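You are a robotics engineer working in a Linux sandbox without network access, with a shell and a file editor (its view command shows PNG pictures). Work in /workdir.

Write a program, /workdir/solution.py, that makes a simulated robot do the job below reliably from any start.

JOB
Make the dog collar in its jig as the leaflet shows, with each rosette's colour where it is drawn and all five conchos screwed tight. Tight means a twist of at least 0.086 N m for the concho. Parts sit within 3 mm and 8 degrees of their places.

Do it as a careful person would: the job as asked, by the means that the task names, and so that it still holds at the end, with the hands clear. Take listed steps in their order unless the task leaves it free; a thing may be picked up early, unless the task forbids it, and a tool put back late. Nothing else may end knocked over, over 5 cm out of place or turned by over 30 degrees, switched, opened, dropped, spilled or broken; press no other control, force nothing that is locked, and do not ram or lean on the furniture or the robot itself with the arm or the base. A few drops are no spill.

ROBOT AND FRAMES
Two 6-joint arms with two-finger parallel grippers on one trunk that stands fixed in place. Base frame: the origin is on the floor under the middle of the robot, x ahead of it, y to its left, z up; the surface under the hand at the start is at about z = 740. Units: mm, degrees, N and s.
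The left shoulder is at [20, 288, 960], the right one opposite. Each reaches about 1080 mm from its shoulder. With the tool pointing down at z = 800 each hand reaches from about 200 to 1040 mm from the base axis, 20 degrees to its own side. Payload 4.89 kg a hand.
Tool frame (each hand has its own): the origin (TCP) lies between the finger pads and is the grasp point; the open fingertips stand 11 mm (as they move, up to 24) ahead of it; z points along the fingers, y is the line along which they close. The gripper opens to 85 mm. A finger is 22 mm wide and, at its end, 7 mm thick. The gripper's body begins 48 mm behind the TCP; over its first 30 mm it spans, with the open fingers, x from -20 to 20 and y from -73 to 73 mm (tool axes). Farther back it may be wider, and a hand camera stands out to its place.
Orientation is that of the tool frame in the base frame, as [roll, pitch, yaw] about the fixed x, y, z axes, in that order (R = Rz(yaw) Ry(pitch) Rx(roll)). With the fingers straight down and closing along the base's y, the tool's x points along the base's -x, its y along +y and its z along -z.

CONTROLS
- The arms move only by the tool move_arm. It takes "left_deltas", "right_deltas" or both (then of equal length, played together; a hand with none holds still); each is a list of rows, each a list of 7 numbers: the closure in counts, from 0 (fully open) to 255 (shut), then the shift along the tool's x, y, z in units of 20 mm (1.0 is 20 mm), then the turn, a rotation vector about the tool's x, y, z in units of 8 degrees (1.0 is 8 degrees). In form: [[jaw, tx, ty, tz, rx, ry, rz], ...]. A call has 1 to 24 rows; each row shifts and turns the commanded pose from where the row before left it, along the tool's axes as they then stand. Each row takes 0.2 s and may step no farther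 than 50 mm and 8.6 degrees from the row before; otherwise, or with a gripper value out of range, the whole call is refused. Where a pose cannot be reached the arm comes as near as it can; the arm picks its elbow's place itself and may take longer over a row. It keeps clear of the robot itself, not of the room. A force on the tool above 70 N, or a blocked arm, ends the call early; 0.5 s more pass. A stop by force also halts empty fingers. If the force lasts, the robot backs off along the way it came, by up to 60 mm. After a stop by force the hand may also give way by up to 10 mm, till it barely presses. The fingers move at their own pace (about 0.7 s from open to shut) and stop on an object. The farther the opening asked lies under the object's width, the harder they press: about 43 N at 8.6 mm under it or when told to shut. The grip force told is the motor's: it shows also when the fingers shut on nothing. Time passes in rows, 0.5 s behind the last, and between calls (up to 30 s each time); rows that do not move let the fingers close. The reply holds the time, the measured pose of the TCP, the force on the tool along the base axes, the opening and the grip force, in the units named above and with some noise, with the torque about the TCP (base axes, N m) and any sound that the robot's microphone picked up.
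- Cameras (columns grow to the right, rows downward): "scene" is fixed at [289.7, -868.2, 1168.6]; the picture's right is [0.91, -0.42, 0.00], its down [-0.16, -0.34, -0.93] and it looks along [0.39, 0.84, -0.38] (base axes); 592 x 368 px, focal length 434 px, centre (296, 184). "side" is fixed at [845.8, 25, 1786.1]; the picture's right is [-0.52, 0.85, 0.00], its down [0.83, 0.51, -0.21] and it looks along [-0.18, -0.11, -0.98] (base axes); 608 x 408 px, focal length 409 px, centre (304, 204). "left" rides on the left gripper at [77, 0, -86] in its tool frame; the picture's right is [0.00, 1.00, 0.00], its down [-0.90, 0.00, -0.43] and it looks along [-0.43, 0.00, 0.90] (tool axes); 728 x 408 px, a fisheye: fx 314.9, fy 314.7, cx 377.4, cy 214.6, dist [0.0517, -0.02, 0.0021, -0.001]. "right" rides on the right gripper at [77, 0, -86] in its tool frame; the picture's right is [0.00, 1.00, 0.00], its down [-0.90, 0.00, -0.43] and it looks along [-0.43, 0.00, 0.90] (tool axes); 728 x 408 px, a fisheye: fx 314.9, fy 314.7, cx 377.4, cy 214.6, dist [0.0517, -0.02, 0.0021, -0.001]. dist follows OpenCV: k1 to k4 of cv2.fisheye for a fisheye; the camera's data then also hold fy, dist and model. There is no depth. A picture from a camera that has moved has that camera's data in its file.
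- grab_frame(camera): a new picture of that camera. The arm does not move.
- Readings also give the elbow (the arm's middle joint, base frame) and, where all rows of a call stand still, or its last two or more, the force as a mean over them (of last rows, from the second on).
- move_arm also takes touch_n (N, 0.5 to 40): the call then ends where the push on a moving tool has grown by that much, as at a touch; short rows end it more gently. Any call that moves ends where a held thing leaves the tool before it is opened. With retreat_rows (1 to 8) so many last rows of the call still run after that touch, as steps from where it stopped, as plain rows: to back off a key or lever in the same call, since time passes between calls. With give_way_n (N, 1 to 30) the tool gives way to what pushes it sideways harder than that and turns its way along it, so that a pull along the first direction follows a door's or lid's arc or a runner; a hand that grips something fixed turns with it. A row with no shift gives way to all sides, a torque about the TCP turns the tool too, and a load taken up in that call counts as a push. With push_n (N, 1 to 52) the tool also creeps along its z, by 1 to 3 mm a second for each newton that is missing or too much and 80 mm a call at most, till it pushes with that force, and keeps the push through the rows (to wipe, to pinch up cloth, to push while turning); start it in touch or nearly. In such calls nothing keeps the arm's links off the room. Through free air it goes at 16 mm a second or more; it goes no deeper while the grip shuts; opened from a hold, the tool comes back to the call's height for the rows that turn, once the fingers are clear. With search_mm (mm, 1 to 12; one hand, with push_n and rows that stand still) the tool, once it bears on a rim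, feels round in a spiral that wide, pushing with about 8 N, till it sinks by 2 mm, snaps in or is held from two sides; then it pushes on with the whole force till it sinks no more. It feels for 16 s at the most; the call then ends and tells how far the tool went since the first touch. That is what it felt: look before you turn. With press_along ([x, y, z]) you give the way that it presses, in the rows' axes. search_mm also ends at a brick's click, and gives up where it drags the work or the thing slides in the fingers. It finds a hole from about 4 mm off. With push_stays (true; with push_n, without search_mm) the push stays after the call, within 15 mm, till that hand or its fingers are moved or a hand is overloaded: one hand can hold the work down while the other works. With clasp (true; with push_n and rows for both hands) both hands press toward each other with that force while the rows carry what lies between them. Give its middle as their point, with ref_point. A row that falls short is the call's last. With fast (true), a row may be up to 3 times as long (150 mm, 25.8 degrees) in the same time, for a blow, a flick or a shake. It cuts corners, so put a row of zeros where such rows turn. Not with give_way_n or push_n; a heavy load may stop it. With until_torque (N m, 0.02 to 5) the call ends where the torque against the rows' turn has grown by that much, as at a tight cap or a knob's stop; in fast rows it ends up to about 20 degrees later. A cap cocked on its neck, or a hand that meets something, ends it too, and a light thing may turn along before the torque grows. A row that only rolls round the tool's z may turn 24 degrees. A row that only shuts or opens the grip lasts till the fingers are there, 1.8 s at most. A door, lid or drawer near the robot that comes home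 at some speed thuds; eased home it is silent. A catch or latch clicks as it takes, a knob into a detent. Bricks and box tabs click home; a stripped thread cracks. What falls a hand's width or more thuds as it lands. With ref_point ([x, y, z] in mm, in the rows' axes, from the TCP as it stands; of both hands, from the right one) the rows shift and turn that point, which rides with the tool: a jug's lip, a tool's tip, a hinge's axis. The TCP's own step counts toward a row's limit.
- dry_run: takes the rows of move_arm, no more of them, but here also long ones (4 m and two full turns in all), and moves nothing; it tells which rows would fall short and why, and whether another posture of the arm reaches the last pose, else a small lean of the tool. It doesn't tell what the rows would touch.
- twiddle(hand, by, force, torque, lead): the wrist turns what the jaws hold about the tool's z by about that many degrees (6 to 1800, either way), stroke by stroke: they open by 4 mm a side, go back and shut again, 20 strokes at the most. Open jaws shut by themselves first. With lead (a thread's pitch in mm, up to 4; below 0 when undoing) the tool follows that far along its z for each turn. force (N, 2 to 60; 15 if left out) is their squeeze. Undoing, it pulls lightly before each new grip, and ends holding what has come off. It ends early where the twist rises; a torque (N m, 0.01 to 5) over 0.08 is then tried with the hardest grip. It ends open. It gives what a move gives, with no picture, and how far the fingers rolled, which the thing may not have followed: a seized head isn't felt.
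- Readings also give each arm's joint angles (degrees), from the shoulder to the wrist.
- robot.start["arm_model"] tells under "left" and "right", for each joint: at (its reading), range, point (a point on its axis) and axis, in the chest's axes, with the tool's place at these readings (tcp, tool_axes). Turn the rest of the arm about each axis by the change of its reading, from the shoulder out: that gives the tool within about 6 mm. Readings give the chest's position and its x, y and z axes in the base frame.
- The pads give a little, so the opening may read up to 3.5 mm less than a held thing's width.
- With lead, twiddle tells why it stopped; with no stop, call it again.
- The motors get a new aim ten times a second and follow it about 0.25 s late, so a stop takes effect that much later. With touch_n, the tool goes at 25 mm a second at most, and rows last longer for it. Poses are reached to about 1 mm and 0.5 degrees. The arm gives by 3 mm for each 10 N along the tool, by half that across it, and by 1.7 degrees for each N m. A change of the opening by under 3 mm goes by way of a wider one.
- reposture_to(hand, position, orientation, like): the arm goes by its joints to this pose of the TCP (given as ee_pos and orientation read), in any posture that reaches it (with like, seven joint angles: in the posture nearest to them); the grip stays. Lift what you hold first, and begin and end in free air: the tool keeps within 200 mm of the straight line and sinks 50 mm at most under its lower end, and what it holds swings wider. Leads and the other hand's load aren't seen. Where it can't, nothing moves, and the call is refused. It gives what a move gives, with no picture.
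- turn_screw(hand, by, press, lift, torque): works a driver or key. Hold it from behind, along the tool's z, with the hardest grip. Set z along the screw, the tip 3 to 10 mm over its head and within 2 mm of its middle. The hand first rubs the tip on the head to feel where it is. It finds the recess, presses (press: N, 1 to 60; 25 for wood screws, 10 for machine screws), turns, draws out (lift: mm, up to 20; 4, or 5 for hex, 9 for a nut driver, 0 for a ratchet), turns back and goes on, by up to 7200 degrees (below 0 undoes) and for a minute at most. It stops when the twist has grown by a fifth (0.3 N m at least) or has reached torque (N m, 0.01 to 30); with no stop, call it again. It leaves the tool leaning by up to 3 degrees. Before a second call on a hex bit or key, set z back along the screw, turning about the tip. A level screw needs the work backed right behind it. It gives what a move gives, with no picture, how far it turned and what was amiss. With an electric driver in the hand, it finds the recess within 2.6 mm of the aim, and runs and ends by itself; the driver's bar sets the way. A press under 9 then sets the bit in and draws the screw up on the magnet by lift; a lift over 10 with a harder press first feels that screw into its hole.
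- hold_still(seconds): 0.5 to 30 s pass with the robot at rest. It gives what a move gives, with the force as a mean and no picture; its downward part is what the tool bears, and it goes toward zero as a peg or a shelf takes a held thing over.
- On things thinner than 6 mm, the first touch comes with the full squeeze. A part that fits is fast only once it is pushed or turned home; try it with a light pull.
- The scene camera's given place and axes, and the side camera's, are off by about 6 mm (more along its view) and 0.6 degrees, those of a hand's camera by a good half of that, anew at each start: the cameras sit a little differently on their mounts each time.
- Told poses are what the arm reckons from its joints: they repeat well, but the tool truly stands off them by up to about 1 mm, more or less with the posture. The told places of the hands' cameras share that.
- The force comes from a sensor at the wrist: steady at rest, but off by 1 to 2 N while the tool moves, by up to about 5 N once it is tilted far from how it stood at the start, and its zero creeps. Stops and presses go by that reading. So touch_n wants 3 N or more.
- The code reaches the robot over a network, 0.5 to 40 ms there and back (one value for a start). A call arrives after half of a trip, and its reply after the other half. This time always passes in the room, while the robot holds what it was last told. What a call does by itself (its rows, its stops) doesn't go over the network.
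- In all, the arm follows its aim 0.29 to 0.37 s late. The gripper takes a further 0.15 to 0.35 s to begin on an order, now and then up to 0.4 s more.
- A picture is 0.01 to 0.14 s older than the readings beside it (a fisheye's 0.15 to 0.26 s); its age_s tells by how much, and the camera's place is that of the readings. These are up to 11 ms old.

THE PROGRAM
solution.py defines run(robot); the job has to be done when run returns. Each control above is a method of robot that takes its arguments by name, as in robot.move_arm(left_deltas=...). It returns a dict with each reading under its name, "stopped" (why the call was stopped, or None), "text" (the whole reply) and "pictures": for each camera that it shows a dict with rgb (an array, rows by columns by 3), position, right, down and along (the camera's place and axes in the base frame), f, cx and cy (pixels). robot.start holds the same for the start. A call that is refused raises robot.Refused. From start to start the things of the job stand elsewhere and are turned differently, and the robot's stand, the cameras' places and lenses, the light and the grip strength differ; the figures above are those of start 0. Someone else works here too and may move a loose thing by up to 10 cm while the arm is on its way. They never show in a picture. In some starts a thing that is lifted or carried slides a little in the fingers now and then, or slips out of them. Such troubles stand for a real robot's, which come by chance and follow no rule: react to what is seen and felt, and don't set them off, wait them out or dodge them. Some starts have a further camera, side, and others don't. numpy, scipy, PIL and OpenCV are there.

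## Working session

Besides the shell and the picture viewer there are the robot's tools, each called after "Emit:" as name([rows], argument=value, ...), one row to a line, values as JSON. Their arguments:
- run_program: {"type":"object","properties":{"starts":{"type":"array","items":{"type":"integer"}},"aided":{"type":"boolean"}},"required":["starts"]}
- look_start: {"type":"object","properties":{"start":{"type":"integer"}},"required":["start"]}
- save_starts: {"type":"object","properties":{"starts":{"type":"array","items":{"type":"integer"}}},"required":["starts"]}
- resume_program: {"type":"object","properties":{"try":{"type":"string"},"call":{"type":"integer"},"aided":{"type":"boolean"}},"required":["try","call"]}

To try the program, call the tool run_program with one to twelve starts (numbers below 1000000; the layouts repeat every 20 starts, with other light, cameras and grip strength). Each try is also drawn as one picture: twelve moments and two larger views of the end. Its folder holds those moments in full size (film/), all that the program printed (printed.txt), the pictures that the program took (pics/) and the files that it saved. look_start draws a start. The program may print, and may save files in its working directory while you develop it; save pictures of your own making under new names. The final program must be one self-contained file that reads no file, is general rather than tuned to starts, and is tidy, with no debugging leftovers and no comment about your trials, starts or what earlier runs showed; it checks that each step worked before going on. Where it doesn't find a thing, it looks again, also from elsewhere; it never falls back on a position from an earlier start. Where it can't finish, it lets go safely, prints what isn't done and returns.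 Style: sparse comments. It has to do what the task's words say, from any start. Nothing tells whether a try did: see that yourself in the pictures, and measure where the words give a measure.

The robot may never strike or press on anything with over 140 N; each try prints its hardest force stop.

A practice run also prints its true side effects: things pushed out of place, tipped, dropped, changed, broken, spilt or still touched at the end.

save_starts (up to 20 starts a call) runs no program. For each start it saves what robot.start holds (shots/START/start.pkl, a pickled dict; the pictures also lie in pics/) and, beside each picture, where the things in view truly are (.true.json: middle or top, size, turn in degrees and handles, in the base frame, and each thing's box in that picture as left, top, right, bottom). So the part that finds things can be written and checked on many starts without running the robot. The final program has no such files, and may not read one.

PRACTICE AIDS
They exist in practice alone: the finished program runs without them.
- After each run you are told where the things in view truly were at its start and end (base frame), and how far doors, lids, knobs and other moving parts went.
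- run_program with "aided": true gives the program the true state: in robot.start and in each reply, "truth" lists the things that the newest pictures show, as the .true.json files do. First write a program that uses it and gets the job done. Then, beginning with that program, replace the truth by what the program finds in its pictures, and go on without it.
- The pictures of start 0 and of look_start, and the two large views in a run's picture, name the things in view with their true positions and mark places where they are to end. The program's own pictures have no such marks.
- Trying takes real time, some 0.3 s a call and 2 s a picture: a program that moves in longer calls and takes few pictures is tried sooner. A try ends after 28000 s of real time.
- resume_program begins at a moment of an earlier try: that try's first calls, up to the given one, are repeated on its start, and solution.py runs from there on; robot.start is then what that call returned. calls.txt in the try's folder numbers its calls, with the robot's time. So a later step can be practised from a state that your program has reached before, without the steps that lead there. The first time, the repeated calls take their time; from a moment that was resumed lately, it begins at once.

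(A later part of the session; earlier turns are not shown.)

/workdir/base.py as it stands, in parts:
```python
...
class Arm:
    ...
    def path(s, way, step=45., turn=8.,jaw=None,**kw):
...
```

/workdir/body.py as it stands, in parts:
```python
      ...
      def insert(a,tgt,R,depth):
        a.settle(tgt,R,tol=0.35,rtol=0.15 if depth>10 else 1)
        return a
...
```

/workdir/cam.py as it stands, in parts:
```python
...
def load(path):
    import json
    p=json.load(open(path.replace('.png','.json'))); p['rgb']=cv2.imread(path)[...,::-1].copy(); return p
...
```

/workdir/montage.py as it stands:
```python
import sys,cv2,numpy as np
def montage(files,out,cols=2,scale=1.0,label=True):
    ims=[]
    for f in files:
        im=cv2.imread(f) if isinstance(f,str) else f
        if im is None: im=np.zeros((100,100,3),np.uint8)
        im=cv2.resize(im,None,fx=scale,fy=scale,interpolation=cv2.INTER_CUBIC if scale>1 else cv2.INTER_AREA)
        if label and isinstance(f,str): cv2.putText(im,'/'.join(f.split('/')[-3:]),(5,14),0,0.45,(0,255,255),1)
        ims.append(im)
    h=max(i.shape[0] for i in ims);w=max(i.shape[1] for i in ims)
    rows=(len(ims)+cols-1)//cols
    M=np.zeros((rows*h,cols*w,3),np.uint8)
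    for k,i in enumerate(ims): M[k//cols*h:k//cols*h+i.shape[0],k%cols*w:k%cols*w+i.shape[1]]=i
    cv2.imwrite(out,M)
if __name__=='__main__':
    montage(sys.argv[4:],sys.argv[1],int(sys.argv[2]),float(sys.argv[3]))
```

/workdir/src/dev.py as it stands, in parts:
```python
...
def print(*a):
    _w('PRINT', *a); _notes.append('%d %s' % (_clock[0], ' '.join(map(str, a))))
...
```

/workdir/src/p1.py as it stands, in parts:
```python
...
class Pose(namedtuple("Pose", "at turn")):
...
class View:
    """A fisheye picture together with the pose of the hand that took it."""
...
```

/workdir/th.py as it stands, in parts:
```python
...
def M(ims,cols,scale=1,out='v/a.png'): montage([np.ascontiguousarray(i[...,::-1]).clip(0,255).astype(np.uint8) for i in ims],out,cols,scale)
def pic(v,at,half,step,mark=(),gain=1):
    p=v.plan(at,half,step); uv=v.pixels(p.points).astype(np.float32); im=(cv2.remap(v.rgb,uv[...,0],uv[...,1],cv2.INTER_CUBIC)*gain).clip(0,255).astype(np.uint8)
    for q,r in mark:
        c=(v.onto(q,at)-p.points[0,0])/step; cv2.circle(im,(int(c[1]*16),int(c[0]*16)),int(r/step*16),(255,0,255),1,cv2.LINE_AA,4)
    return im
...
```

```bash
cd /workdir && cat src/p2.py | head -420
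```

```text
# ---------------------------------------------------------------- arms

class Arm:
    """One arm with its hand camera, steered in the bench frame."""

    def __init__(self, robot, side):
        self.robot, self.side, self.sign = robot, side, 1 if side == "left" else -1
        self.bench = Pose(np.array([AHEAD, 0.0, TABLE - MAT_Z]), LEVEL)
        self.jaw, self.load, self.grey = 0.0, None, 0j
        self.read(robot.start)
        self.resync()
        picture = robot.start["pictures"][side]
        offset = np.subtract(picture["position"], robot.start[f"{side}_ee_pos"])
        self.mount = np.r_[camera_axes(picture).inv().apply(offset), 0, 0, 0]

    def read(self, reply):
        turn = Rot.from_euler("xyz", reply[f"{self.side}_orientation"], degrees=True)
        self.pose = self.bench.inv() * Pose(np.array(reply[f"{self.side}_ee_pos"]), turn)
        self.opening = reply[f"{self.side}_opening"]
        self.twist = reply[f"{self.side}_ft_torque"][2]

    def rebase(self, frame):
        self.bench = self.bench * frame
        self.pose, self.aim = frame.inv() * self.pose, frame.inv() * self.aim

    def resync(self):
        self.aim, self.samples = self.pose, 1

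    def learn(self):
        """Rows add to a commanded pose that is not told; track it by where the hand ends up."""
        self.samples = min(self.samples + 1, 3)
        shift, turn = self.aim.inv() * self.pose
        self.aim = self.aim * Pose(shift / self.samples, Rot.from_rotvec(turn.as_rotvec() / self.samples))

    def send(self, steps, **options):
        """Play (shift, rotation vector) steps in the tool's axes. False if they were stopped."""
        rows = [[self.jaw, *map(float, np.r_[shift / 20, turn / 8])] for shift, turn in steps]
        for first in range(0, len(rows), 24):
            reply = self.robot.move_arm(**{f"{self.side}_deltas": rows[first:first + 24]}, **options)
            self.read(reply)
            if reply["stopped"]:
                self.resync()
                return False
        return True

    def follow(self, poses, step=45.0, **options):
        steps, last = [], self.aim
        for pose in poses:
            shift, turn = last.inv() * pose
            turn = turn.as_rotvec(degrees=True)
            count = 1 + int(max(np.linalg.norm(shift) / step, np.linalg.norm(turn) / 8))
            steps += [(Rot.from_rotvec(-turn * k / count, degrees=True).apply(shift / count), turn / count)
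                      for k in range(count)]
            last = pose
        far = np.linalg.norm(last.at - self.aim.at) > 20
        if not self.send(steps, **options):
            return False
        self.aim = last
        if np.linalg.norm(self.pose.at - last.at) > 3:
            self.resync()
        elif far:
            self.learn()
        return True

    def move(self, *poses, step=45.0):
        if not self.follow(poses, step):
            raise Trouble("the move was stopped" if self.holds() or not self.load else "it slipped out")

    def travel(self, at, turn):
        """Go up, across and down."""
        start, end = (raised(point, max(point[2], CLEAR_Z)) for point in (self.aim.at, at))
        midway = down((heading(self.aim.turn) + heading(turn)) / 2)
        self.move(Pose(start, self.aim.turn), Pose(start, self.aim.turn),
                  Pose((start + end) / 2, midway), Pose(end, turn), Pose(np.array(at, float), turn))

    def rise(self, height, step=15.0):
        self.move(Pose(self.aim.at + height * UP, self.aim.turn), step=step)

    def lower(self, z, step=2.0):
        """Go straight down to a height. False if something was touched first."""
        return self.follow([Pose(raised(self.aim.at, z), self.aim.turn)], step, touch_n=4)

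    def settle(self, pose, angle):
        """Come to a pose from above, again and again until the joints stick close to it."""
        for k in range(6):
            offset = np.array([3.0 * (-1) ** k, 3.0 * (-1) ** (k // 2), 4.0])
            self.move(Pose(pose.at + offset, pose.turn * about("xyz", (1, 1, 1.5))), pose)
            self.rest()
            if apart(self.pose.at, pose.at) < 0.35 and abs(heading(self.pose.turn) - heading(pose.turn)) < angle:
                return
            self.learn()

    def roll(self, degrees, feed=0.0, **options):
        """Turn about the tool's z, clockwise from above."""
        count = 1 + int(abs(degrees) / 24)
        free = self.send([(UP * feed / count, UP * degrees / count)] * count, **options)
        if free:
            self.aim = self.aim * Pose(UP * feed, about("z", degrees))
        return free

    def feel_for_hole(self):
        self.send([(0 * UP, 0 * UP)] * 3, push_n=4, search_mm=3)
        self.resync()

    def set_jaws(self, opening):
        self.jaw = 255 * (1 - min(opening, 85) / 85)
        self.send([(0 * UP, 0 * UP)])

    def holds(self):
        return self.load is not None and -5.5 < self.opening - self.load.width < 2.5

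    def release(self):
        self.load = None
        self.set_jaws(self.opening + 10)

    def rest(self):
        self.read(self.robot.hold_still(seconds=0.5))

    def look(self):
        self.rest()
        view = View(self.robot.grab_frame(camera=self.side)["pictures"][self.side], self)
        self.grey = view.grey
        return view

    def look_down_on(self, point, yaw=0.0, height=CLEAR_Z):
        self.travel(raised(point, height) + about("z", yaw).apply([CAMERA_ARM, 0, 0]), down(yaw))
        return self.look()

    def look_aslant(self, point, yaw=0.0):
        self.travel(raised(point, CLEAR_Z), down(yaw))
        return self.look()

    def park(self):
        home = self.bench.inv() * Pose(np.array([450.0, 530.0 * self.sign, 1050.0]), down())
        if apart(self.pose.at, home.at) > 20:
            self.move(Pose(raised(self.aim.at, max(self.aim.at[2], 130)), self.aim.turn))
            self.travel(*home)


# ---------------------------------------------------------------- measuring the bench

def find_jig(arm):
    """Put the arm's bench frame roughly on the jig."""
    def dark(patch):
        return -patch.light

    for point in ((-50, 60), (-130, 220), (-130, -100), (70, 60), (-200, 0)):
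        view = arm.look_down_on(point, height=270)
        jig = find_bar(view, raised(point, JIG_Z) + [50, 0, 0], 150, dark, 36, 400, 0.25)
        if jig:
            view = arm.look_down_on(jig.at, heading(jig.turn), 130)
            jig = find_bar(view, jig.at, 60, dark, 36, 400, 0.25)
        if jig:
            arm.rebase(Pose(raised(jig.at, 0), jig.turn))
            arm.rebase(Pose(raised(find_post_row(arm.look_down_on((0, 0), height=110)), 0), LEVEL))
            return
    raise Trouble("the jig was not found")


def feel_height(arm):
    """Touch the strap in the jig, between two posts."""
    touch = JIG_Z + fingertip(0)
    arm.set_jaws(0)
    arm.travel([0, 28 * arm.sign, CLEAR_Z], down())
    if not arm.lower(touch - 20, 3.0):
        arm.rise(4)
        if not arm.lower(touch - 20, 0.7):
            arm.rebase(Pose((arm.pose.at[2] - touch) * UP, LEVEL))
            arm.rise(30)
            return
    raise Trouble("the jig was not felt")


def calibrate(arm):
    """Find how the camera sits on the hand, from the face strap's holes."""
    arm.set_jaws(85)
    strap, views = find_strip(arm, FACE), []
    for x, z, yaw, lean in ((0, 120, 0, 0), (0, 45, 90, 0), (0, 45, 0, 25), (0, 45, -90, 0),
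                            (30, 45, 0, -20), (-80, 50, 0, 0)):
        arm.travel(strap.at + [x, 0, z], down(yaw, lean))
        views.append(arm.look())
    start = state = np.concatenate([arm.mount] + [strap.along(y=y, z=1).at for y in POSTS])
    for search in (10, 3):
        sights = [(view, k, view.pixels(at)) for view in views for k, hole in enumerate(state[6:].reshape(5, 3))
                  if (at := find_hole(view, hole, search)) is not None]

        def misfit(p):
            for view in views:
                view.place(p[:6])
            gaps = [view.pixels(p[6:].reshape(5, 3)[k]) - pixel for view, k, pixel in sights]
            return np.concatenate(gaps + [0.01 * (p - start)])

        state = least_squares(misfit, state, loss="soft_l1", f_scale=0.3).x
        gaps = abs(misfit(state)[:2 * len(sights)])
    if len(sights) < 15 or np.percentile(gaps, 85) > 0.6:
        raise Trouble("the camera could not be calibrated")
    error = HOLE_Z - np.median(state[8::3])
    arm.mount = state[:6] + np.r_[error * UP @ views[0].axes if abs(error) < 3 else 0 * UP, 0, 0, 0]


def measure_posts(arm, yaw, beside=0.0):
    """The pose of the row of posts, from its two ends."""
    ends = []
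    for y in (POSTS[0], POSTS[-1]):
        for height in (CLEAR_Z, CLEAR_Z + 25):
            end = find_post(arm.look_down_on((beside, y), yaw, height), np.array([0, y, POST_TOP]), 6)
            if end is not None:
                ends.append(end)
                break
    if len(ends) < 2 or abs(apart(*ends) - (POSTS[-1] - POSTS[0])) > 2.5:
        raise Trouble("the posts were not seen")
    x, y, _ = ends[1] - ends[0]
    return Pose(raised(np.mean(ends, axis=0), 0), about("z", math.degrees(math.atan2(-x, y))))


def find_strip(arm, part, first=(70, 0)):
    """A strip's middle, wherever it lies."""
    for point in (first, (70, 0), (-50, 0), (30, 120), (30, -120), (140, 0), (-130, 0)):
        view = arm.look_down_on(point, height=110)
        bar = find_bar(view, raised(point, REST_Z + 3) + [40, 0, 0], 100, leather(part), part.width, part.length, 0.06)
        strip = bar and fit_strip(view, part, bar)
        if strip and MAT_Z - 4 < strip.at[2] < POST_TOP + 8:
            return strip
    raise Trouble(f"the {part.name} was not found")


# ---------------------------------------------------------------- handling

def pick_up(arm, part, base, yaw, shift=0.0):
    """Grip a part whose underside is at base, lift it, and return its pose in the tool frame."""
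    reach = fingertip(part.width)
    tips = max(base.at[2] + part.grip, ground(base.at) + 0.4)
    grip = Pose(raised(base.at, tips + reach), down(yaw)).along(x=shift)
    arm.set_jaws(part.width + 10)
    arm.travel(grip.at + (part.thick + 8) * UP, grip.turn)
    if not arm.lower(grip.at[2]):
        if arm.pose.at[2] - fingertip(arm.opening) > base.at[2] + 0.4 * part.thick:
            raise Trouble(f"the fingers found no room beside the {part.name}")
        arm.rise(reach - fingertip(arm.opening) + 0.3)
    return close_on(arm, part, base)


def close_on(arm, part, pose):
    arm.set_jaws(0)
    arm.load = part
    hold = arm.pose.inv() * pose
    if arm.holds():
        arm.rise(22)
    if not arm.holds():
        raise Trouble(f"the {part.name} is not in the fingers")
    return Pose(hold.at * [1, 0, 1], hold.turn)


def set_down(arm, hold, target):
    """Lower what is held until it bears on something, and let go."""
    tool = target * hold.inv()
    arm.travel(tool.at + 14 * UP, tool.turn)
    arm.lower(tool.at[2] - 6, 1.5)
    arm.release()
    arm.rise(25)


def thread(arm, hold, post, sink, least):
    """Lower the held part over its post by sink, or at least by least. False if it stays on top."""
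    top = Pose(raised(post.at, POST_TOP), post.turn) * hold.inv()
    arm.travel(top.at + 7 * UP, top.turn)
    arm.settle(Pose(top.at + 2.5 * UP, top.turn), 0.15 if arm.load.length else 1.0)
    arm.lower(top.at[2] - sink, 1.3)
    if not arm.holds():
        raise Trouble("it slipped out")
    if top.at[2] - arm.pose.at[2] < least:
        touched = max(top.at[2], arm.pose.at[2])
        arm.feel_for_hole()
        if touched - arm.pose.at[2] < least:
            arm.rise(12)
            return False
    arm.release()
    return True


def lay_strip(arm, part):
    row = measure_posts(arm, -90)
    strip = find_strip(arm, part)
    if not strip_in_place(part, strip, row):
        base = strip.along(z=-part.thick / 2)
        if abs(base.at[2] - REST_Z) < 3:
            base = Pose(raised(base.at, REST_Z), base.turn)
        hold = Pose(pick_up(arm, part, base, heading(strip.turn) - 90).at, down(-90).inv())
        for attempt in range(3):
            if attempt:
                row = measure_posts(arm, -90, beside=24)
            arm.travel([22, 0, CLEAR_Z - 8], down(-90))
            seen = fit_held_strip(arm.look(), (arm.pose * hold).along(z=part.thick - 0.5))
            hold = arm.pose.inv() * seen.along(z=0.5 - part.thick) if seen else hold
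            if thread(arm, hold, row, POST_TOP - part.seat + part.grip - 1.5, 4):
                break
        else:
            raise Trouble(f"the {part.name} does not go over the posts")
        arm.rise(25)
        if not strip_in_place(part, find_strip(arm, part, first=(-50, 0)), row):
            raise Trouble(f"the {part.name} is not seated")


def strip_in_place(part, strip, row):
    offset, turn = row.inv() * strip
    return (abs(offset[0]) < 2.5 and abs(offset[1]) < 5 and abs(heading(turn)) < 1.5
            and offset[2] < part.seat + part.thick / 2 + 4)


def sight_post(arm, y, yaw=0.0):
    """A view from right above a post, and the post's top."""
    guess = np.array([0, y, POST_TOP])
    view = arm.look_down_on(guess, yaw, CLEAR_Z - 6)
    top = find_post(view, guess, 4.5)
    return view, guess if top is None else top


def place_rosette(arm, colour, hold, y):
    part = arm.load
    for _ in range(3):
        view, post = sight_post(arm, y, heading(hold.turn.inv()))
        held = (arm.pose * hold).along(z=part.thick / 2)
        seen = fit_rosette([view], part, colour, held, 3.0)
        if not seen or np.linalg.norm(seen.at - held.at) > 4:
            seen = fit_rosette([view], part, colour, seen or held, 0.3)
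        if seen:
            turn = seen.turn if tilt(seen.turn) > 6 else about("z", heading(seen.turn))
            hold = arm.pose.inv() * Pose(seen.at, turn).along(z=-part.thick / 2)
        if thread(arm, hold, Pose(post, LEVEL), POST_TOP - part.seat + part.grip - 1.2, 2.5):
            arm.rise(20)
            return
    raise Trouble(f"the {part.name} does not go over its post")


def place_concho(arm, hold, y):
    """Set the held concho on the thread of a post, and return the post's top."""
    for _ in range(3):
        view, post = sight_post(arm, y)
        stone = find_stone(view, (arm.pose * hold).along(z=STONE_Z).at, 10)
        base = stone.at - STONE_Z * UP if stone else (arm.pose * hold).at
        hold = arm.pose.inv() * Pose(base, LEVEL)
        if thread(arm, hold, Pose(post, LEVEL), 6, 1.6):
            return post
    raise Trouble("the concho does not go on its post")


def screw_on(arm, post, least_turn):
    """Run the concho down its thread in strokes, then tighten it."""
    grip, turned = raised(post, THREAD_Z + fingertip(CONCHO.width)), 0.0
    arm.set_jaws(30)
    arm.move(Pose(grip + 3 * UP, down(heading(arm.pose.turn))), step=10)
    for _ in range(12):
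        arm.roll(heading(arm.aim.turn) - STROKE)
        arm.move(Pose(grip, down(STROKE)))
        arm.set_jaws(17.5)
        if arm.opening < 19:
            raise Trouble("there is no concho on the post")
        free = arm.roll(2 * STROKE, 0.5, until_torque=0.07)
        turned += STROKE - heading(arm.pose.turn)
        arm.set_jaws(30)
        if not free and turned > least_turn and tighten(arm, grip):
            return
    raise Trouble("the concho does not get tight")


def concho_on_post(arm, post):
    return find_stone(arm.look_aslant(post), raised(post, CONCHO.seat + STONE_Z + 1), 4) is not None


def tighten(arm, grip):
    """Turn on in small steps with the full grip, watching the twist."""
    arm.roll(heading(arm.aim.turn) - 40)
    arm.move(Pose(grip, down(40)), step=5)
    idle = []
    for _ in range(3):
        arm.rest()
        idle.append(arm.twist)
    arm.set_jaws(0)
    twists, best = [0.0], 0.0
    while best < 2 * TIGHT and len(twists) < 15:
        arm.roll(5)
        twists.append(arm.twist - np.mean(idle))
        best = max(best, np.mean(twists[-2:]))
    arm.set_jaws(30)
    return best > 1.45 * TIGHT


def right_concho(arm, view, concho, spot):
    """Bring a concho that is not upright to a free spot, and a step nearer to upright."""
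    yaw, reach = -90 * arm.sign, fingertip(CONCHO.width)
    if tilt(concho.turn) > 135:
        base = Pose(concho.at - CONCHO.thick / 2 * UP, LEVEL)
        hold = pick_up(arm, CONCHO._replace(grip=2.2), base, *concho_grips(view, base.at)[0])
        set_down(arm, Pose(hold.at, down().inv()), Pose(spot, about("z", yaw)))
        grip = Pose(spot + 6.5 * UP, down(yaw, 35)).along(z=-reach)
        arm.move(Pose(grip.at + 15 * UP, grip.turn))
        arm.lower(grip.at[2] - 3, 1.0)
        arm.rise(0.5)
        hold = close_on(arm, CONCHO, Pose(spot + 6.5 * UP, LEVEL))
        leans = (35, -55)
    else:
        x, y, _ = concho.turn.apply(UP)
        toward = math.degrees(math.atan2(-y, -x))
        backward = abs(toward) > 120
        grip_yaw, leans = (wrap(toward + 180, 360), (0, 33)) if backward else (toward, (0, -50))
        rim = concho.along(z=RIM_Z - CONCHO.thick / 2).at
        shift = 0 if tilt(concho.turn) > 75 else 7 * (-1 if backward else 1)
        hold = pick_up(arm, CONCHO._replace(grip=2), Pose(rim - 7 * UP, LEVEL), grip_yaw, shift)
        hold = Pose(hold.at - 7 * UP, hold.turn)
        arm.travel(*Pose(spot + 30 * UP, down(yaw)).along(*-hold.at))
    arm.move(*(Pose(spot + 24 * UP, down(yaw, lean)).along(*-hold.at) for lean in np.linspace(*leans, 13)))
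    arm.lower(arm.aim.at[2] - 22, 1.0)
    arm.release()
    arm.rise(25, 10)


def concho_grips(view, base):
    widest = 30 if base[0] > BOARD_X[1] + 20 else 90
```

```bash
cd /workdir && cat src/p2.py | tail -n +421; cat src/dev.py; cat build.sh lv.sh ed.py
```

```text
    return free_grips(view, base, base[2], CONCHO.width, span(widest, 15), span(8, 4))


# ---------------------------------------------------------------- the job

class Job:
    def __init__(self, robot):
        self.left, self.right = Arm(robot, "left"), Arm(robot, "right")
        self.arm = self.left
        self.leads, self.threaded = [], None
        self.filled = {part: [] for part in (LARGE, SMALL, CONCHO)}
        self.steps = [("measuring with the left hand", self.measure, self.left),
                      ("measuring with the right hand", self.measure, self.right)]
        self.steps += [(f"the {part.name}", self.add_strip, part) for part in (FACE, INLAY)]
        self.steps += [(f"{part.name} {k + 1} ({colour})", self.add_rosette, part, colour, POSTS[k])
                       for part in (LARGE, SMALL) for k, colour in enumerate(PATTERN[part])]
        self.steps += [(f"concho {k + 1}", self.add_concho) for k in range(len(POSTS))]

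    def use(self, side):
        """The arm on that side of the middle; the other one makes way."""
        self.arm, other = (self.left, self.right) if side >= 0 else (self.right, self.left)
        other.park()
        return self.arm

    def measure(self, arm, attempt):
        self.use(arm.sign)
        if arm is self.right and not attempt:
            arm.rebase(arm.bench.inv() * self.left.bench)
        else:
            arm.rebase(arm.bench.inv() * Pose(np.array([AHEAD, 0.0, TABLE - MAT_Z]), LEVEL))
            find_jig(arm)
        feel_height(arm)
        calibrate(arm)
        arm.rebase(measure_posts(arm, 0))

    def add_strip(self, part, attempt):
        lay_strip(self.use(1), part)

    def survey(self, spot, stations):
        """Leads from views over both halves of the bench, the best of each place."""
        leads = []
        for side in (self.arm.sign, -self.arm.sign):
            arm = self.use(side)
            for x, y in stations:
                view = arm.look_down_on((x, side * y), height=185)
                leads += [lead for lead in spot(view) if not self.is_mounted(view, lead)]
        self.leads = []
        for lead in sorted(leads, key=lambda lead: -lead.score):
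            if all(apart(lead.at, other.at) > 18 for other in self.leads):
                self.leads.append(lead)

    def is_mounted(self, view, lead):
        part = CONCHO if lead.kind is CONCHO else lead.kind[0]
        at = view.onto(lead.at, (part.seat + part.thick) * UP)
        return any(apart(at, (0, y)) < 10 for y in self.filled[LARGE if part is not CONCHO else CONCHO])

    def candidates(self, kind, spot, rounds):
        """Leads of a kind, surveying again and farther afield whenever they run out."""
        for stations in (None, *rounds):
            if stations:
                self.survey(spot, stations)
            while leads := [lead for lead in self.leads if lead.kind == kind]:
                best = max(leads, key=lambda lead: (on_jig(lead.at), lead.score > 0.75,
                                                    lead.at[1] * self.arm.sign >= 0, lead.score))
                self.leads = [lead for lead in self.leads if lead is not best]
                yield self.use(best.at[1]), best.at

    def add_rosette(self, part, colour, y, attempt):
        if not (attempt and rosette_on_post(self.arm.look_down_on((0, y)), part, colour, (0, y))):
            hold = self.fetch_rosette(part, colour, attempt)
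            place_rosette(self.arm, colour, hold, y)
            if not rosette_on_post(self.arm.look_down_on((0, y)), part, colour, (0, y)):
                raise Trouble(f"the {part.name} is not on its post")
        self.filled[part].append(y)

    def fetch_rosette(self, part, colour, attempt):
        rounds = (NEAR_STATIONS, FAR_STATIONS) if attempt else (PEG_STATIONS, NEAR_STATIONS, FAR_STATIONS)
        for arm, lead in self.candidates((part, colour), spot_rosettes, rounds):
            arm.set_jaws(part.width + 10)
            views = [arm.look_down_on(lead), arm.look_aslant(lead)]
            rosette = fit_rosette(views, part, colour, Pose(lead, LEVEL))
            if not rosette or any(apart(rosette.at, (0, y)) < 3 for y in self.filled[part]):
                continue
            bottom = rosette.at[2] - part.thick / 2
            bottom = min((PEG_Z, ground(rosette.at), bottom + 2.5), key=lambda z: abs(z - bottom))
            petal = wrap(heading(rosette.turn), 30)
            base = Pose(raised(rosette.at, bottom), about("z", petal))
            grips = free_grips(views[0], base.at, bottom, part.width, petal + np.arange(-75, 76, 30), [0])
            hold = pick_up(arm, part, base, *grips[attempt // 2])
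            return Pose(hold.at, down(wrap(grips[attempt // 2][0] - petal, 60)).inv())
        raise Trouble(f"no {colour} {part.name} was found")

    def add_concho(self, attempt):
        if self.threaded and concho_on_post(self.arm, self.threaded[1]):
            y, post = self.threaded
            screw_on(self.arm, post, 0)
        else:
            self.threaded = None
            hold = self.fetch_concho(attempt)
            y = max((y for y in POSTS if y not in self.filled[CONCHO]), key=lambda y: y * self.arm.sign)
            post = place_concho(self.arm, hold, y)
            self.threaded = (y, post)
            screw_on(self.arm, post, SEATING_TURN)
        if not concho_on_post(self.arm, post):
            raise Trouble("the concho is not on its post")
        self.filled[CONCHO].append(y)
        self.threaded = None

    def fetch_concho(self, attempt):
        for arm, lead in self.candidates(CONCHO, spot_conchos, (NEAR_STATIONS, FAR_STATIONS)):
            for _ in range(5):
                arm.set_jaws(CONCHO.width + 10)
                above = -120 * arm.sign if lead[0] > BOARD_X[1] - 10 else 0
                views = [arm.look_down_on(lead, above), arm.look_aslant(lead, -50 * arm.sign),
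                         arm.look_aslant(lead, 25 * arm.sign)]
                concho = fit_concho(views, lead)
                if not concho:
                    break
                if tilt(concho.turn) < 1:
                    bottom = concho.at[2] - CONCHO.thick / 2
                    base = raised(concho.at, ground(concho.at) if abs(bottom - ground(concho.at)) < 4 else bottom)
                    return pick_up(arm, CONCHO, Pose(base, LEVEL), *concho_grips(views[0], base)[3 * attempt])
                spot = self.free_spot()
                right_concho(arm, views[0], concho, spot)
                lead = spot + STONE_Z * UP
        raise Trouble("no loose concho was found")

    def free_spot(self):
        spots = [np.array([x, y * self.arm.sign, 0.0]) for x in (95, 145) for y in (190, 140)]
        return max(spots, key=lambda spot: min([70] + [apart(spot, lead.at) for lead in self.leads]))

    def let_go(self):
        """Put down whatever is still held, and lift the hand clear."""
        arm, part = self.arm, self.arm.load
        if arm.holds():
            place = raised((85 if part is FACE else 145, 0), REST_Z) if part.length else self.free_spot()
            hold = Pose((fingertip(part.width) + part.grip) * UP, down(-90 if part.length else 0).inv())
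            set_down(arm, hold, Pose(place, LEVEL))
        arm.load = None
        arm.set_jaws(max(arm.opening + 10, 30))
        arm.rise(max(5.0, CLEAR_Z - arm.aim.at[2]))

    def work(self):
        while self.steps:
            name, step, *arguments = self.steps[0]
            for attempt in range(6):
                try:
                    step(*arguments, attempt)
                    break
                except Trouble as trouble:
                    print(f"{name}: {trouble}")
                    with suppress(Trouble):
                        self.let_go()
                    self.leads = []
            else:
                return
            self.steps.pop(0)


def run(robot):
    job = Job(robot)
    try:
        job.work()
    except robot.Refused as refusal:
        print(f"The robot refused a call: {refusal}")
    for finish in (job.let_go, job.arm.park):
        with suppress(Trouble, robot.Refused):
            finish()
    print("Not done: " + ", ".join(step[0] for step in job.steps) if job.steps else "The collar is made.")


# ======== dev wrapper
import sys, pickle, builtins, traceback, functools
np.set_printoptions(precision=1, suppress=True, linewidth=200)
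_log = None; _rec = []; _clock = [0.0]; _notes = []
def _w(*a):
    builtins.print('%6.1f' % _clock[0], *a, file=_log, flush=True)
def print(*a):
    _w('PRINT', *a); _notes.append('%d %s' % (_clock[0], ' '.join(map(str, a))))
def _s(x):
    if isinstance(x, Pose):
        t = x.turn if x.turn.apply(UP)[2] > -0.2 else x.turn * down().inv()
        return 'P(%s h%.2f t%.1f)' % (np.round(np.array(x.at, float), 2).tolist(), heading(t), tilt(t))
    if isinstance(x, Part): return x.name
    if isinstance(x, Spot): return 'Spot(%s w%.1f)' % (x.at, x.width)
    if isinstance(x, View): return 'V%d' % x.n
    if isinstance(x, Arm): return x.side
    if isinstance(x, Lead): return 'L(%s %.2f %s)' % (x.at[:2].round().tolist(), x.score, _s(x.kind))
    if isinstance(x, (list, tuple)): return '[' + ' '.join(map(_s, x[:14])) + ']'
    if isinstance(x, float): return '%.2f' % x
    if isinstance(x, Rot): return 'R'
    if callable(x) or isinstance(x, Job): return '.'
    return str(x)
def _trace(f, name=None, pre=False):
    @functools.wraps(f)
    def g(*a, **k):
        if pre: _w('>', name or f.__name__, _s(a))
        r = f(*a, **k)
        _w(name or f.__name__, _s(a), '->', _s(r)); return r
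    return g
for _n in 'find_bar fit_strip fit_held_strip find_post find_post_row fit_rosette rosette_on_post fit_concho measure_posts pick_up thread tighten concho_on_post strip_in_place right_concho place_concho'.split():
    globals()[_n] = _trace(globals()[_n])
for _n in 'measure add_strip add_rosette add_concho'.split():
    setattr(Job, _n, _trace(getattr(Job, _n), pre=True))
def _after(cls, n, fn):
    f = getattr(cls, n) if cls else globals()[n]
    def g(*a, **k):
        r = f(*a, **k); fn(r, *a, **k); return r
    setattr(cls, n, g) if cls else globals().__setitem__(n, g)
def _look(v, arm):
    v.n = len(_rec)
    _rec.append(dict(side=arm.side, bench=(arm.bench.at, arm.bench.turn.as_quat()), pose=(arm.pose.at, arm.pose.turn.as_quat()), opening=arm.opening, mount=arm.mount, grey=arm.grey, t=_clock[0], pic=_pic[0], by=[f.name for f in traceback.extract_stack()[-6:-2]]))
_after(Arm, 'look', _look)
_after(Job, 'survey', lambda r, j, *a: _w('leads', _s(j.leads)))
_after(Arm, 'lower', lambda r, a, z, *b: _w('  lower', r, '%.1f' % z, _s(a.pose), a.opening))
_after(Arm, 'settle', lambda r, a, p, *b: _w('  settle', a.pose.at - p.at, '%.2f' % (heading(a.pose.turn) - heading(p.turn))))
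_after(Arm, 'feel_for_hole', lambda r, a: (_w('  SEARCH', _s(a.pose)), _notes.append('%d search' % _clock[0])))
_after(Arm, 'roll', lambda r, a, d, *b, **k: (k or d == 5) and _w('  roll', r, '%.0f' % heading(a.pose.turn), a.twist, a.opening))
_after(None, 'calibrate', lambda r, a: _w('mount', np.round(a.mount, 2).tolist(), _s(a.bench)))
_after(None, 'close_on', lambda r, a, *b: _w('  closed', a.opening))
_pic = [None]
class _Spy:
    def __init__(s, r): s.r = r; s.start = r.start; s.Refused = r.Refused; s.n = 0
    def __getattr__(s, name):
        def g(**k):
            r = getattr(s.r, name)(**k); s.n += 1
            _clock[0] = r.get('clock', _clock[0])
            if name == 'grab_frame':
                p = dict(r['pictures'][k['camera']]); p['rgb'] = cv2.imencode('.jpg', p['rgb'], [cv2.IMWRITE_JPEG_QUALITY, 97, cv2.IMWRITE_JPEG_SAMPLING_FACTOR, cv2.IMWRITE_JPEG_SAMPLING_FACTOR_444])[1]; _pic[0] = p
            extra = [l[:230] for l in r.get('text', '').split('\n') if not l.startswith(('left', 'right', 'chest', 'clock')) and 'as much as was asked' not in l and 'torque grew' not in l]
            if extra and name != 'grab_frame': _w('    TEXT', s.n, extra)
            return r
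        return g
_run = run
def run(robot):
    global _log
    _log = open('log.txt', 'w')
    try:
        spy = _Spy(robot); _faults(spy); _run(spy)
    except Exception:
        _notes.append(traceback.format_exc()[-700:]); _w(traceback.format_exc())
    pickle.dump(_rec, open('rec.pkl', 'wb'))
    builtins.print(' | '.join(_notes)[-900:])
def _faults(spy): pass
#!/bin/bash
cd /workdir; cat src/p1.py src/p2.py > final.py; python3 chk.py final.py | grep -v "mean in find_bar\|in calibrate\|\['run'\]\|methods \[\]"
if [ "$1" = final ]; then cp final.py solution.py; else cat final.py src/dev.py $1 > solution.py; fi
python3 -c "import solution" && wc -l final.py
#!/bin/bash
# run from to [grep-pattern]
awk -v a=$2 -v b=$3 '$1>=a && $1<=b' runs/$1/log.txt | grep -E "${4:-.}" | sed -E 's/\[V/V/; s/\] ->/ ->/; s/  +/ /g; s/ h-?0.00 t0.0//g; s/ rosette//g; s/(\.[0-9])[0-9]/\1/g' | cut -c1-${5:-190}
def edit(path,*pairs):
    s=open(path).read()
    for a,b in pairs:
        assert s.count(a)==1,(s.count(a),a)
        s=s.replace(a,b)
    open(path,'w').write(s)
def between(path,start,end,new):
    s=open(path).read(); a=s.index(start); b=s.index(end,a) if end else len(s)
    open(path,'w').write(s[:a]+new+s[b:])
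P1,P2='/workdir/src/p1.py','/workdir/src/p2.py'
```

```bash
cd /workdir && ls runs | tail -5; ls runs/013_start29; cat th.py; grep -E "PRINT|SEARCH|> add|> meas" runs/013_start29/log.txt | cut -c1-150
```

```text
012_start6
012_start7
012_start8
013_start22
013_start29
calls.txt
film
film.png
log.txt
pics
printed.txt
rec.pkl
solution.py
import sys; sys.path.insert(0,'src')
import pickle,functools,numpy as np,cv2
from p1 import *
from montage import montage
np.set_printoptions(precision=2,suppress=True,linewidth=200)
S=(1,3,4,6,7,8,11,12,13,15,16,18); S10=(0,2,4,5,9,10,14,18)
@functools.lru_cache(1)
def L(s,run=12): return pickle.load(open(f'runs/{run:03d}_start{s}/log.pkl','rb'))
class FA:
    bench=Pose(np.zeros(3),LEVEL); grey=0j
def views(s,pred,run=12):
    C,K,log=L(s,run); out=[]
    for side in('left','right'):
        Hh=[e[2] for e in log if e[1]=='cal' and e[0]==side][0]
        es=[e for e in log if e[1]!='cal' and e[0]==side]
        ax=[np.column_stack([e[2][k] for k in('right','down','along')]) for e in es]
        b=np.mean([e[4]-e[2]['position']+Rot.from_quat(e[5]).apply([76.9,0,-85.4]) for e in es],0)*[1,1,0]
        a=FA(); a.o=Hh[2]+b+[-85,0,-12.7]; a.camera_shift=b
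        for e in es:
            t=e[1] if isinstance(e[1],tuple) else (e[1],)
            if not (pred(t) if callable(pred) else t[0]==pred): continue
            a.pose=Pose(e[4]-a.o,Rot.from_quat(e[5])); a.opening=e[6]; a.mount=e[3]+np.r_[camera_axes(e[2]).inv().apply(e[2]['position']+b-e[4]),0,0,0]
            v=View(e[2],a); v.side=side; v.tag=t; v.b=b-a.o; o=C+[-85,0,-12]
            v.truth=[(x['name'],np.array(x['centre'])-o,x['yaw'],x['tilt']) for x in e[7]] if len(e)>7 else [('concho',np.array(k[0])-o,k[1],k[2]) for k in K]
            out.append(v)
    return out
def tr(v,name,near): return min([t for t in v.truth if t[0]==name],key=lambda t:np.linalg.norm(t[1]-near),default=None)
def M(ims,cols,scale=1,out='v/a.png'): montage([np.ascontiguousarray(i[...,::-1]).clip(0,255).astype(np.uint8) for i in ims],out,cols,scale)
def pic(v,at,half,step,mark=(),gain=1):
    p=v.plan(at,half,step); uv=v.pixels(p.points).astype(np.float32); im=(cv2.remap(v.rgb,uv[...,0],uv[...,1],cv2.INTER_CUBIC)*gain).clip(0,255).astype(np.uint8)
    for q,r in mark:
        c=(v.onto(q,at)-p.points[0,0])/step; cv2.circle(im,(int(c[1]*16),int(c[0]*16)),int(r/step*16),(255,0,255),1,cv2.LINE_AA,4)
    return im
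def stat(n,a):
    a=np.array(a,float); print(n,len(a),'mean',a.mean(0),'sd',a.std(0),'min',a.min(0),'max',a.max(0))
COL={'l':{2:'cream',0:'cream',-2:'cream',1:'teal',-1:'teal'},'s':{2:'teal',-2:'teal',0:'red',1:'red',-1:'red'}}
   0.0 > measure [. left 0]
  49.2 PRINT measuring with the left hand: the face strap was not found
  51.5 > measure [. left 1]
  96.6 PRINT measuring with the left hand: the face strap was not found
  98.9 > measure [. left 2]
 159.9 > measure [. right 0]
 216.5 > add_strip [. face strap 0]
 265.4 > add_strip [. inlay strip 0]
 309.8 > add_rosette [. large rosette cream -112.00 0]
 358.8 > add_rosette [. large rosette teal -56.00 0]
 395.6 > add_rosette [. large rosette cream 0.00 0]
 433.1 > add_rosette [. large rosette teal 56.00 0]
 470.0 > add_rosette [. large rosette cream 112.00 0]
 509.3   SEARCH P([0.0, 109.4, 44.4] h-15.32 t0.2)
 514.6 > add_rosette [. small rosette teal -112.00 0]
 555.0 > add_rosette [. small rosette red -56.00 0]
 584.7 > add_rosette [. small rosette red 0.00 0]
 623.7   SEARCH P([-1.05, -1.7, 48.7] h-16.22 t0.5)
 629.2 > add_rosette [. small rosette red 56.00 0]
 657.2   SEARCH P([-0.92, 54.8, 48.8] h-15.62 t0.2)
 662.3 > add_rosette [. small rosette teal 112.00 0]
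 700.2 > add_concho [. 0]
 940.3 > add_concho [. 0]
1042.2 > add_concho [. 0]
1141.0 > add_concho [. 0]
1236.6 > add_concho [. 0]
1347.1 PRINT The collar is made.
```

```bash
cd /workdir && ./lv.sh 013_start29 470 700 "." 200
```

```text
 470.0 find_post V68 [ 0. 56. 33.2] 5 -> [ 0.4 56.1 33.2]
 470.0_on_post V68 large teal [0 56.0] -> True
 470.0 add_rosette [. large teal 56.0 0 -> None
 470.0 > add_rosette [. large cream 112.0 0]
 483.9 fit_rosette [V69 V70] large cream P([110.4, 330.2, 10.0]) -> P([114.3, 329.7, 10.7] h0.2 t1.4)
 488.5 lower True 29.5 P([114.4, 329.6, 29.6] h-14.8 t0.2) 50.4
 491.8 closed 38.4
 491.8 pick_up [left large P([114.3, 329.7, 9.0] h0.2 t0.0) -14.7 0 -> P([0.0, 0.0, 20.7] h-15.0 t0.2)
 495.3 find_post V71 [ 0. 112. 33.2] 4.5 -> [ 0.3 111.5 33.2]
 495.3 fit_rosette [V71] large cream P([75.2, 91.9, 49.4] h0.1 t0.0) 3.0 -> P([74.9, 92.1, 49.4] h0.6 t0.7)
 499.1 settle [-0.3 -0.2 -0.5] 0.0
 500.7 lower False 45.2 P([0.2, 111.1, 52.8] h-15.4 t0.0) 38.4
 509.3 TEXT 355 ['the left tool went since the first touch: [-0.8, -1.9, 0.1]', 'stopped in row 3 (left hand): it sank and bears again, or is held from two sides; the commanded pose is now the measure
 509.3 SEARCH P([0.0, 109.4, 44.4] h-15.3 t0.2)
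 510.8 thread [left P([0.4, 0.1, 20.7] h-15.4 t0.0) P([0.3, 111.5, 33.2]) 8.7 2.5 -> True
 514.6 find_post V72 [ 0. 112. 33.2] 5 -> [ -1.4 111. 33.2]
 514.6_on_post V72 large cream [0 112.0] -> True
 514.6 add_rosette [. large cream 112.0 0 -> None
 514.6 > add_rosette [. small teal -112.0 0]
 527.2 fit_rosette [V73 V74] small teal P([-31.3, -330.4, 10.0]) -> P([-30.2, -330.2, 10.6] h0.2 t1.2)
 531.8 lower True 30.6 P([-30.1, -329.7, 31.0] h-14.6 t0.2) 40.5
 534.4 closed 28.8
 534.4 pick_up [right small P([-30.2, -330.2, 9.0] h0.2 t0.0) -14.7 0 -> P([0.0, -0.0, 22.0] h-14.9 t0.2)
 537.9 find_post V75 [ 0. -112. 33.2] 4.5 -> [ -1. -113.3 33.2]
 537.9 fit_rosette [V75] small teal P([74.4, -132.2, 48.7] h-0.1 t0.2) 3.0 -> P([74.3, -132.2, 48.5] h-0.6 t0.1)
 548.0 settle [ 0.3 -0.1 -0. ] -0.0
 549.9 lower True 50.1 P([-0.6, -113.2, 50.1] h-14.5 t0.3) 28.8
 551.2 thread [right P([0.0, 0.0, 22.1] h-14.4 t0.2) P([-1.0, -113.3, 33.2]) 5.2 2.5 -> True
 555.0 find_post V76 [ 0. -112. 33.2] 5 -> [ -0.7 -113.3 33.2]
 555.0_on_post V76 small teal [0 -112.0] -> True
 555.0 add_rosette [. small teal -112.0 0 -> None
 555.0 > add_rosette [. small red -56.0 0]
 562.9 fit_rosette [V77 V78] small red P([113.6, -330.4, 10.0]) -> P([114.5, -329.8, 10.7] h0.2 t2.4)
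 567.5 lower True 30.6 P([114.5, -329.4, 29.9] h-14.7 t0.2) 39.6
 569.9 closed 28.8
 569.9 pick_up [right small P([114.5, -329.8, 9.0] h0.2 t0.0) -14.7 0 -> P([-0.2, -0.0, 20.9] h-15.0 t0.2)
 573.4 find_post V79 [ 0. -56. 33.2] 4.5 -> [ -1. -57.7 33.2]
 573.4 fit_rosette [V79] small red P([74.7, -76.5, 49.8] h0.2 t0.1) 3.0 -> P([75.1, -76.5, 49.1] h0.0 t1.5)
 577.3 settle [ 0. -0.2 0.4] -0.1
 579.2 lower True 49.6 P([-1.3, -57.8, 49.6] h-14.9 t0.1) 28.8
 580.9 thread [right P([-0.5, 0.1, 21.5] h-14.8 t0.1) P([-1.0, -57.7, 33.2]) 5.2 2.5 -> True
 584.7 find_post V80 [ 0. -56. 33.2] 5 -> [ -1. -57.5 33.2]
 584.7_on_post V80 small red [0 -56.0] -> True
 584.7 add_rosette [. small red -56.0 0 -> None
 584.7 > add_rosette [. small red 0.0 0]
 597.9 fit_rosette [V81 V82] small red P([-32.5, 259.2, 10.0]) -> P([-31.8, 259.1, 10.9] h0.3 t2.9)
 602.5 lower True 30.6 P([-32.4, 259.1, 30.8] h-14.8 t0.3) 39.9
 604.9 closed 28.8
 604.9 pick_up [left small P([-31.8, 259.1, 9.0] h0.3 t0.0) -14.7 0 -> P([-0.5, 0.0, 21.8] h-15.1 t0.2)
 608.8 find_post V83 [ 0. 0. 33.2] 4.5 -> [-0.8 -1.6 33.2]
 608.8 fit_rosette [V83] small red P([75.5, -20.2, 47.7] h0.1 t0.2) 3.0 -> P([75.5, -19.9, 47.6] h0.9 t3.0)
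 614.7 settle [-0.1 -0. -0.3] 0.1
 616.3 lower False 49.8 P([-1.2, -1.9, 53.5] h-15.6 t0.1) 28.8
 623.7 TEXT 440 ['the left tool went since the first touch: [0.2, 0.1, 0.3]', 'stopped in row 3 (left hand): it sank and bears again, or is held from two sides; the commanded pose is now the measured 
 623.7 SEARCH P([-1.0, -1.7, 48.7] h-16.2 t0.5)
 625.0 thread [left P([-0.5, 0.2, 21.8] h-15.7 t0.2) P([-0.8, -1.6, 33.2]) 5.2 2.5 -> True
 629.2 find_post V84 [ 0. 0. 33.2] 5 -> [-1.1 -1.3 33.2]
 629.2_on_post V84 small red [0 0.0] -> True
 629.2 add_rosette [. small red 0.0 0 -> None
 629.2 > add_rosette [. small red 56.0 0]
 637.5 fit_rosette [V85 V86] small red P([38.4, 329.2, 10.0]) -> P([38.0, 329.1, 11.3] h0.2 t2.0)
 642.0 lower True 30.6 P([37.5, 329.3, 30.7] h-14.5 t0.1) 39.6
 644.4 closed 28.8
 644.4 pick_up [left small P([38.0, 329.1, 9.0] h0.2 t0.0) -14.7 0 -> P([-0.6, -0.0, 21.7] h-14.7 t0.1)
 648.4 find_post V87 [ 0. 56. 33.2] 4.5 -> [-0.9 54.6 33.2]
 648.4 fit_rosette [V87] small red P([75.2, 35.8, 48.8] h-0.0 t0.0) 3.0 -> P([74.9, 35.9, 48.7] h0.8 t1.5)
 652.2 settle [0.3 0.1 0.2] 0.2
 653.9 lower False 49.7 P([-1.0, 54.7, 53.9] h-15.6 t0.2) 28.8
 657.2 TEXT 465 ['the left tool went since the first touch: [0.1, 0.3, -5.1]', 'stopped in row 3 (left hand): it sank and bears again, or is held from two sides; the commanded pose is now the measured
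 657.2 SEARCH P([-0.9, 54.8, 48.8] h-15.6 t0.2)
 658.5 thread [left P([-0.3, 0.0, 21.7] h-15.8 t0.0) P([-0.9, 54.6, 33.2]) 5.2 2.5 -> True
 662.3 find_post V88 [ 0. 56. 33.2] 5 -> [-0.6 54.5 33.2]
 662.3_on_post V88 small red [0 56.0] -> True
 662.3 add_rosette [. small red 56.0 0 -> None
 662.3 > add_rosette [. small teal 112.0 0]
 675.7 fit_rosette [V89 V90] small teal P([-31.3, -260.4, 10.0]) -> P([-29.8, -260.5, 9.5] h-0.2 t1.8)
 680.3 lower True 30.6 P([-29.4, -260.5, 30.7] h14.7 t0.1) 40.5
 682.9 closed 28.8
 682.9 pick_up [right small P([-29.8, -260.5, 9.0] h-0.2 t0.0) 14.7 0 -> P([0.4, 0.0, 21.7] h14.9 t0.1)
 687.2 find_post V91 [ 0. 112. 33.2] 4.5 -> [ -0.5 111.1 33.2]
 687.2 fit_rosette [V91] small teal P([74.4, 132.1, 48.8] h-0.2 t0.1) 3.0 -> P([74.5, 132.2, 48.0] h-0.2 t0.1)
 693.1 settle [0. 0.2 0.1] -0.1
 695.0 lower True 50.4 P([0.0, 111.1, 50.0] h14.8 t0.3) 28.8
 696.4 thread [right P([0.2, 0.0, 22.4] h14.9 t0.1) P([-0.5, 111.1, 33.2]) 5.2 2.5 -> True
```

```bash
cd /workdir && cat runs/013_start29/printed.txt | head -30; sed -n 350,356p runs/013_start29/calls.txt | cut -c1-260; ./lv.sh 013_start29 700 1045 "." 170 | head -120
```

```text
49 measuring with the left hand: the face strap was not found | 96 measuring with the left hand: the face strap was not found | 509 search | 623 search | 657 search | 1347 The collar is made.
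350 495.3 s grab_frame
351 497.0 s move_arm
352 498.1 s move_arm
353 499.1 s hold_still
354 500.7 s move_arm
355 509.3 s move_arm
356 510.8 s move_arm
 700.2 find_post V92 [ 0. 112. 33.2] 5 -> [ -0.5 110.9 33.2]
 700.2_on_post V92 small teal [0 112.0] -> True
 700.2 add_rosette [. small teal 112.0 0 -> None
 700.2 > add_concho [. 0]
 735.5 leads [L([54.0, 200.0] 1.8 concho) L([32.0, 414.0] 1.7 concho) L([-46.0, 2.0] 1.5 concho) L([-100.0, -225.0] 1.5 concho) L([0.0, 72.0] 1.3 concho) L([1.0, -40.0] 1
 748.4 fit_concho [V101 V102 V103] [ 0.2 72.2 24.6] -> None
 760.7 fit_concho [V104 V105 V106] [ 2.6 38. 24.6] -> None
 773.0 fit_concho [V107 V108 V109] [ 10.4 110.3 24.6] -> None
 785.4 fit_concho [V110 V111 V112] [-17.5 55.1 24.6] -> None
 805.0 fit_concho [V113 V114 V115] [ 0.9 -39.7 24.6] -> None
 817.3 fit_concho [V116 V117 V118] [ 6. -121. 24.6] -> None
 829.7 fit_concho [V119 V120 V121] [ 0.5 -74.6 24.6] -> None
 842.0 fit_concho [V122 V123 V124] [-17.5 -52.6 24.6] -> None
 854.4 fit_concho [V125 V126 V127] [ -99.9 -224.9 -3.4] -> P([-99.7, -225.2, -6.5])
 860.0 lower True 13.6 P([-99.6, -225.0, 14.1] h-0.2 t0.1) 31.5
 862.5 closed 21.6
 862.5 pick_up [right concho P([-99.7, -225.2, -12.0]) 0 0 -> P([0.1, -0.0, 26.0] h-0.2 t0.1)
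 866.0 find_post V128 [ 0. -112. 33.2] 4.5 -> [ -0.4 -112.8 33.2]
 876.1 settle [0.2 0.1 0. ] -0.0
 878.2 lower False 53.2 P([-0.1, -112.6, 56.2] h-0.2 t0.3) 21.6
 879.5 thread [right P([0.3, -0.0, 26.0] h-0.2 t0.1) P([-0.4, -112.8, 33.2]) 6 1.6 -> True
 879.5 place_concho [right P([0.1, -0.0, 26.0] h-0.2 t0.1) -112.0 -> [ -0.4 -112.8 33.2]
 888.8 roll True -115 -0.0 21.3
 897.7 roll True -115 -0.0 20.4
 906.8 roll True -115 -0.0 20.4
 915.7 roll True -115 -0.0 20.4
 924.3 roll False -54 -0.1 20.7
 933.2 roll True 38 -0.1 20.7
 934.1 roll True 33 0.0 20.4
 935.0 roll True 28 0.1 20.4
 935.9 roll True 23 0.1 20.4
 937.2 tighten [right [ -0.4 -112.8 54.5] -> True
 940.3 concho_on_post [right [ -0.4 -112.8 33.2] -> True
 940.3 add_concho [. 0 -> None
 940.3 > add_concho [. 0]
 958.6 fit_concho [V130 V131 V132] [ 53.6 200.2 8.6] -> P([52.7, 200.2, 5.6])
 964.2 lower True 25.6 P([52.9, 200.6, 24.9] h-0.0 t0.0) 31.5
 966.6 closed 21.6
 966.6 pick_up [left concho P([52.7, 200.2, 0.0]) 0 0 -> P([0.1, -0.0, 24.8] h-0.0 t0.0)
 969.7 find_post V133 [ 0. 112. 33.2] 4.5 -> [ -0.5 110.3 33.2]
 973.6 settle [-0.2 0.1 0.1] -0.4
 975.4 lower False 52.0 P([-0.4, 110.5, 55.0] h-0.4 t0.1) 21.3
 977.4 thread [left P([0.5, -0.1, 24.8] h-0.0 t0.0) P([-0.5, 110.3, 33.2]) 6 1.6 -> True
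 977.4 place_concho [left P([0.1, -0.0, 24.8] h-0.0 t0.0) 112.0 -> [ -0.5 110.3 33.2]
 986.5 roll True -115 0.0 20.4
 995.9 roll True -115 0.0 20.4
1006.0 roll True -115 0.0 20.4
1015.0 roll True -115 0.0 20.4
1024.6 roll False -41 -0.0 20.4
1033.6 roll True 37 0.1 21.3
1034.5 roll True 31 0.1 21.3
1035.4 roll True 27 0.1 21.3
1036.3 roll True 22 0.1 21.3
1037.2 roll True 17 0.2 21.3
1038.2 roll True 12 0.1 21.3
1039.5 tighten [left [ -0.5 110.3 54.5] -> True
1042.2 concho_on_post [left [ -0.5 110.3 33.2] -> True
1042.2 add_concho [. 0 -> None
1042.2 > add_concho [. 0]
```

```bash
cd /workdir && cat > rh.py <<'E'
import sys; sys.path.insert(0,'src')
import pickle,functools,numpy as np,cv2
from p1 import *
from montage import montage
from th import M,pic,stat
np.set_printoptions(precision=2,suppress=True,linewidth=200)
@functools.lru_cache(2)
def R(run): return pickle.load(open(f'runs/{run}/rec.pkl','rb'))
class FA: pass
def V(run,n):
    e=R(run)[n]; a=FA()
    a.bench=Pose(e['bench'][0],Rot.from_quat(e['bench'][1])); a.pose=Pose(e['pose'][0],Rot.from_quat(e['pose'][1]))
    a.opening=e['opening']; a.mount=e['mount']; a.grey=e['grey']
    p=dict(e['pic']); p['rgb']=cv2.imdecode(p['rgb'],1)
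    v=View(p,a); v.e=e; v.n=n; v.arm=a
    return v
E
cat > t1.py <<'E'
from rh import *
r='013_start29'
print([(i,int(e['t']),e['by'][-2:]) for i,e in enumerate(R(r)) if 132<i<140])
ims=[pic(V(r,n),np.array([0,112,26.]),30,0.2) for n in (72,91,92,133,134)]
M(ims,5)
E
python3 t1.py
```

```text
[(133, 969, ['sight_post', 'look_down_on']), (134, 1042, ['concho_on_post', 'look_aslant']), (135, 1047, ['fetch_concho', 'look_down_on']), (136, 1051, ['fetch_concho', 'look_aslant']), (137, 1056, ['fetch_concho', 'look_aslant']), (138, 1068, ['sight_post', 'look_down_on']), (139, 1141, ['concho_on_post', 'look_aslant'])]
```

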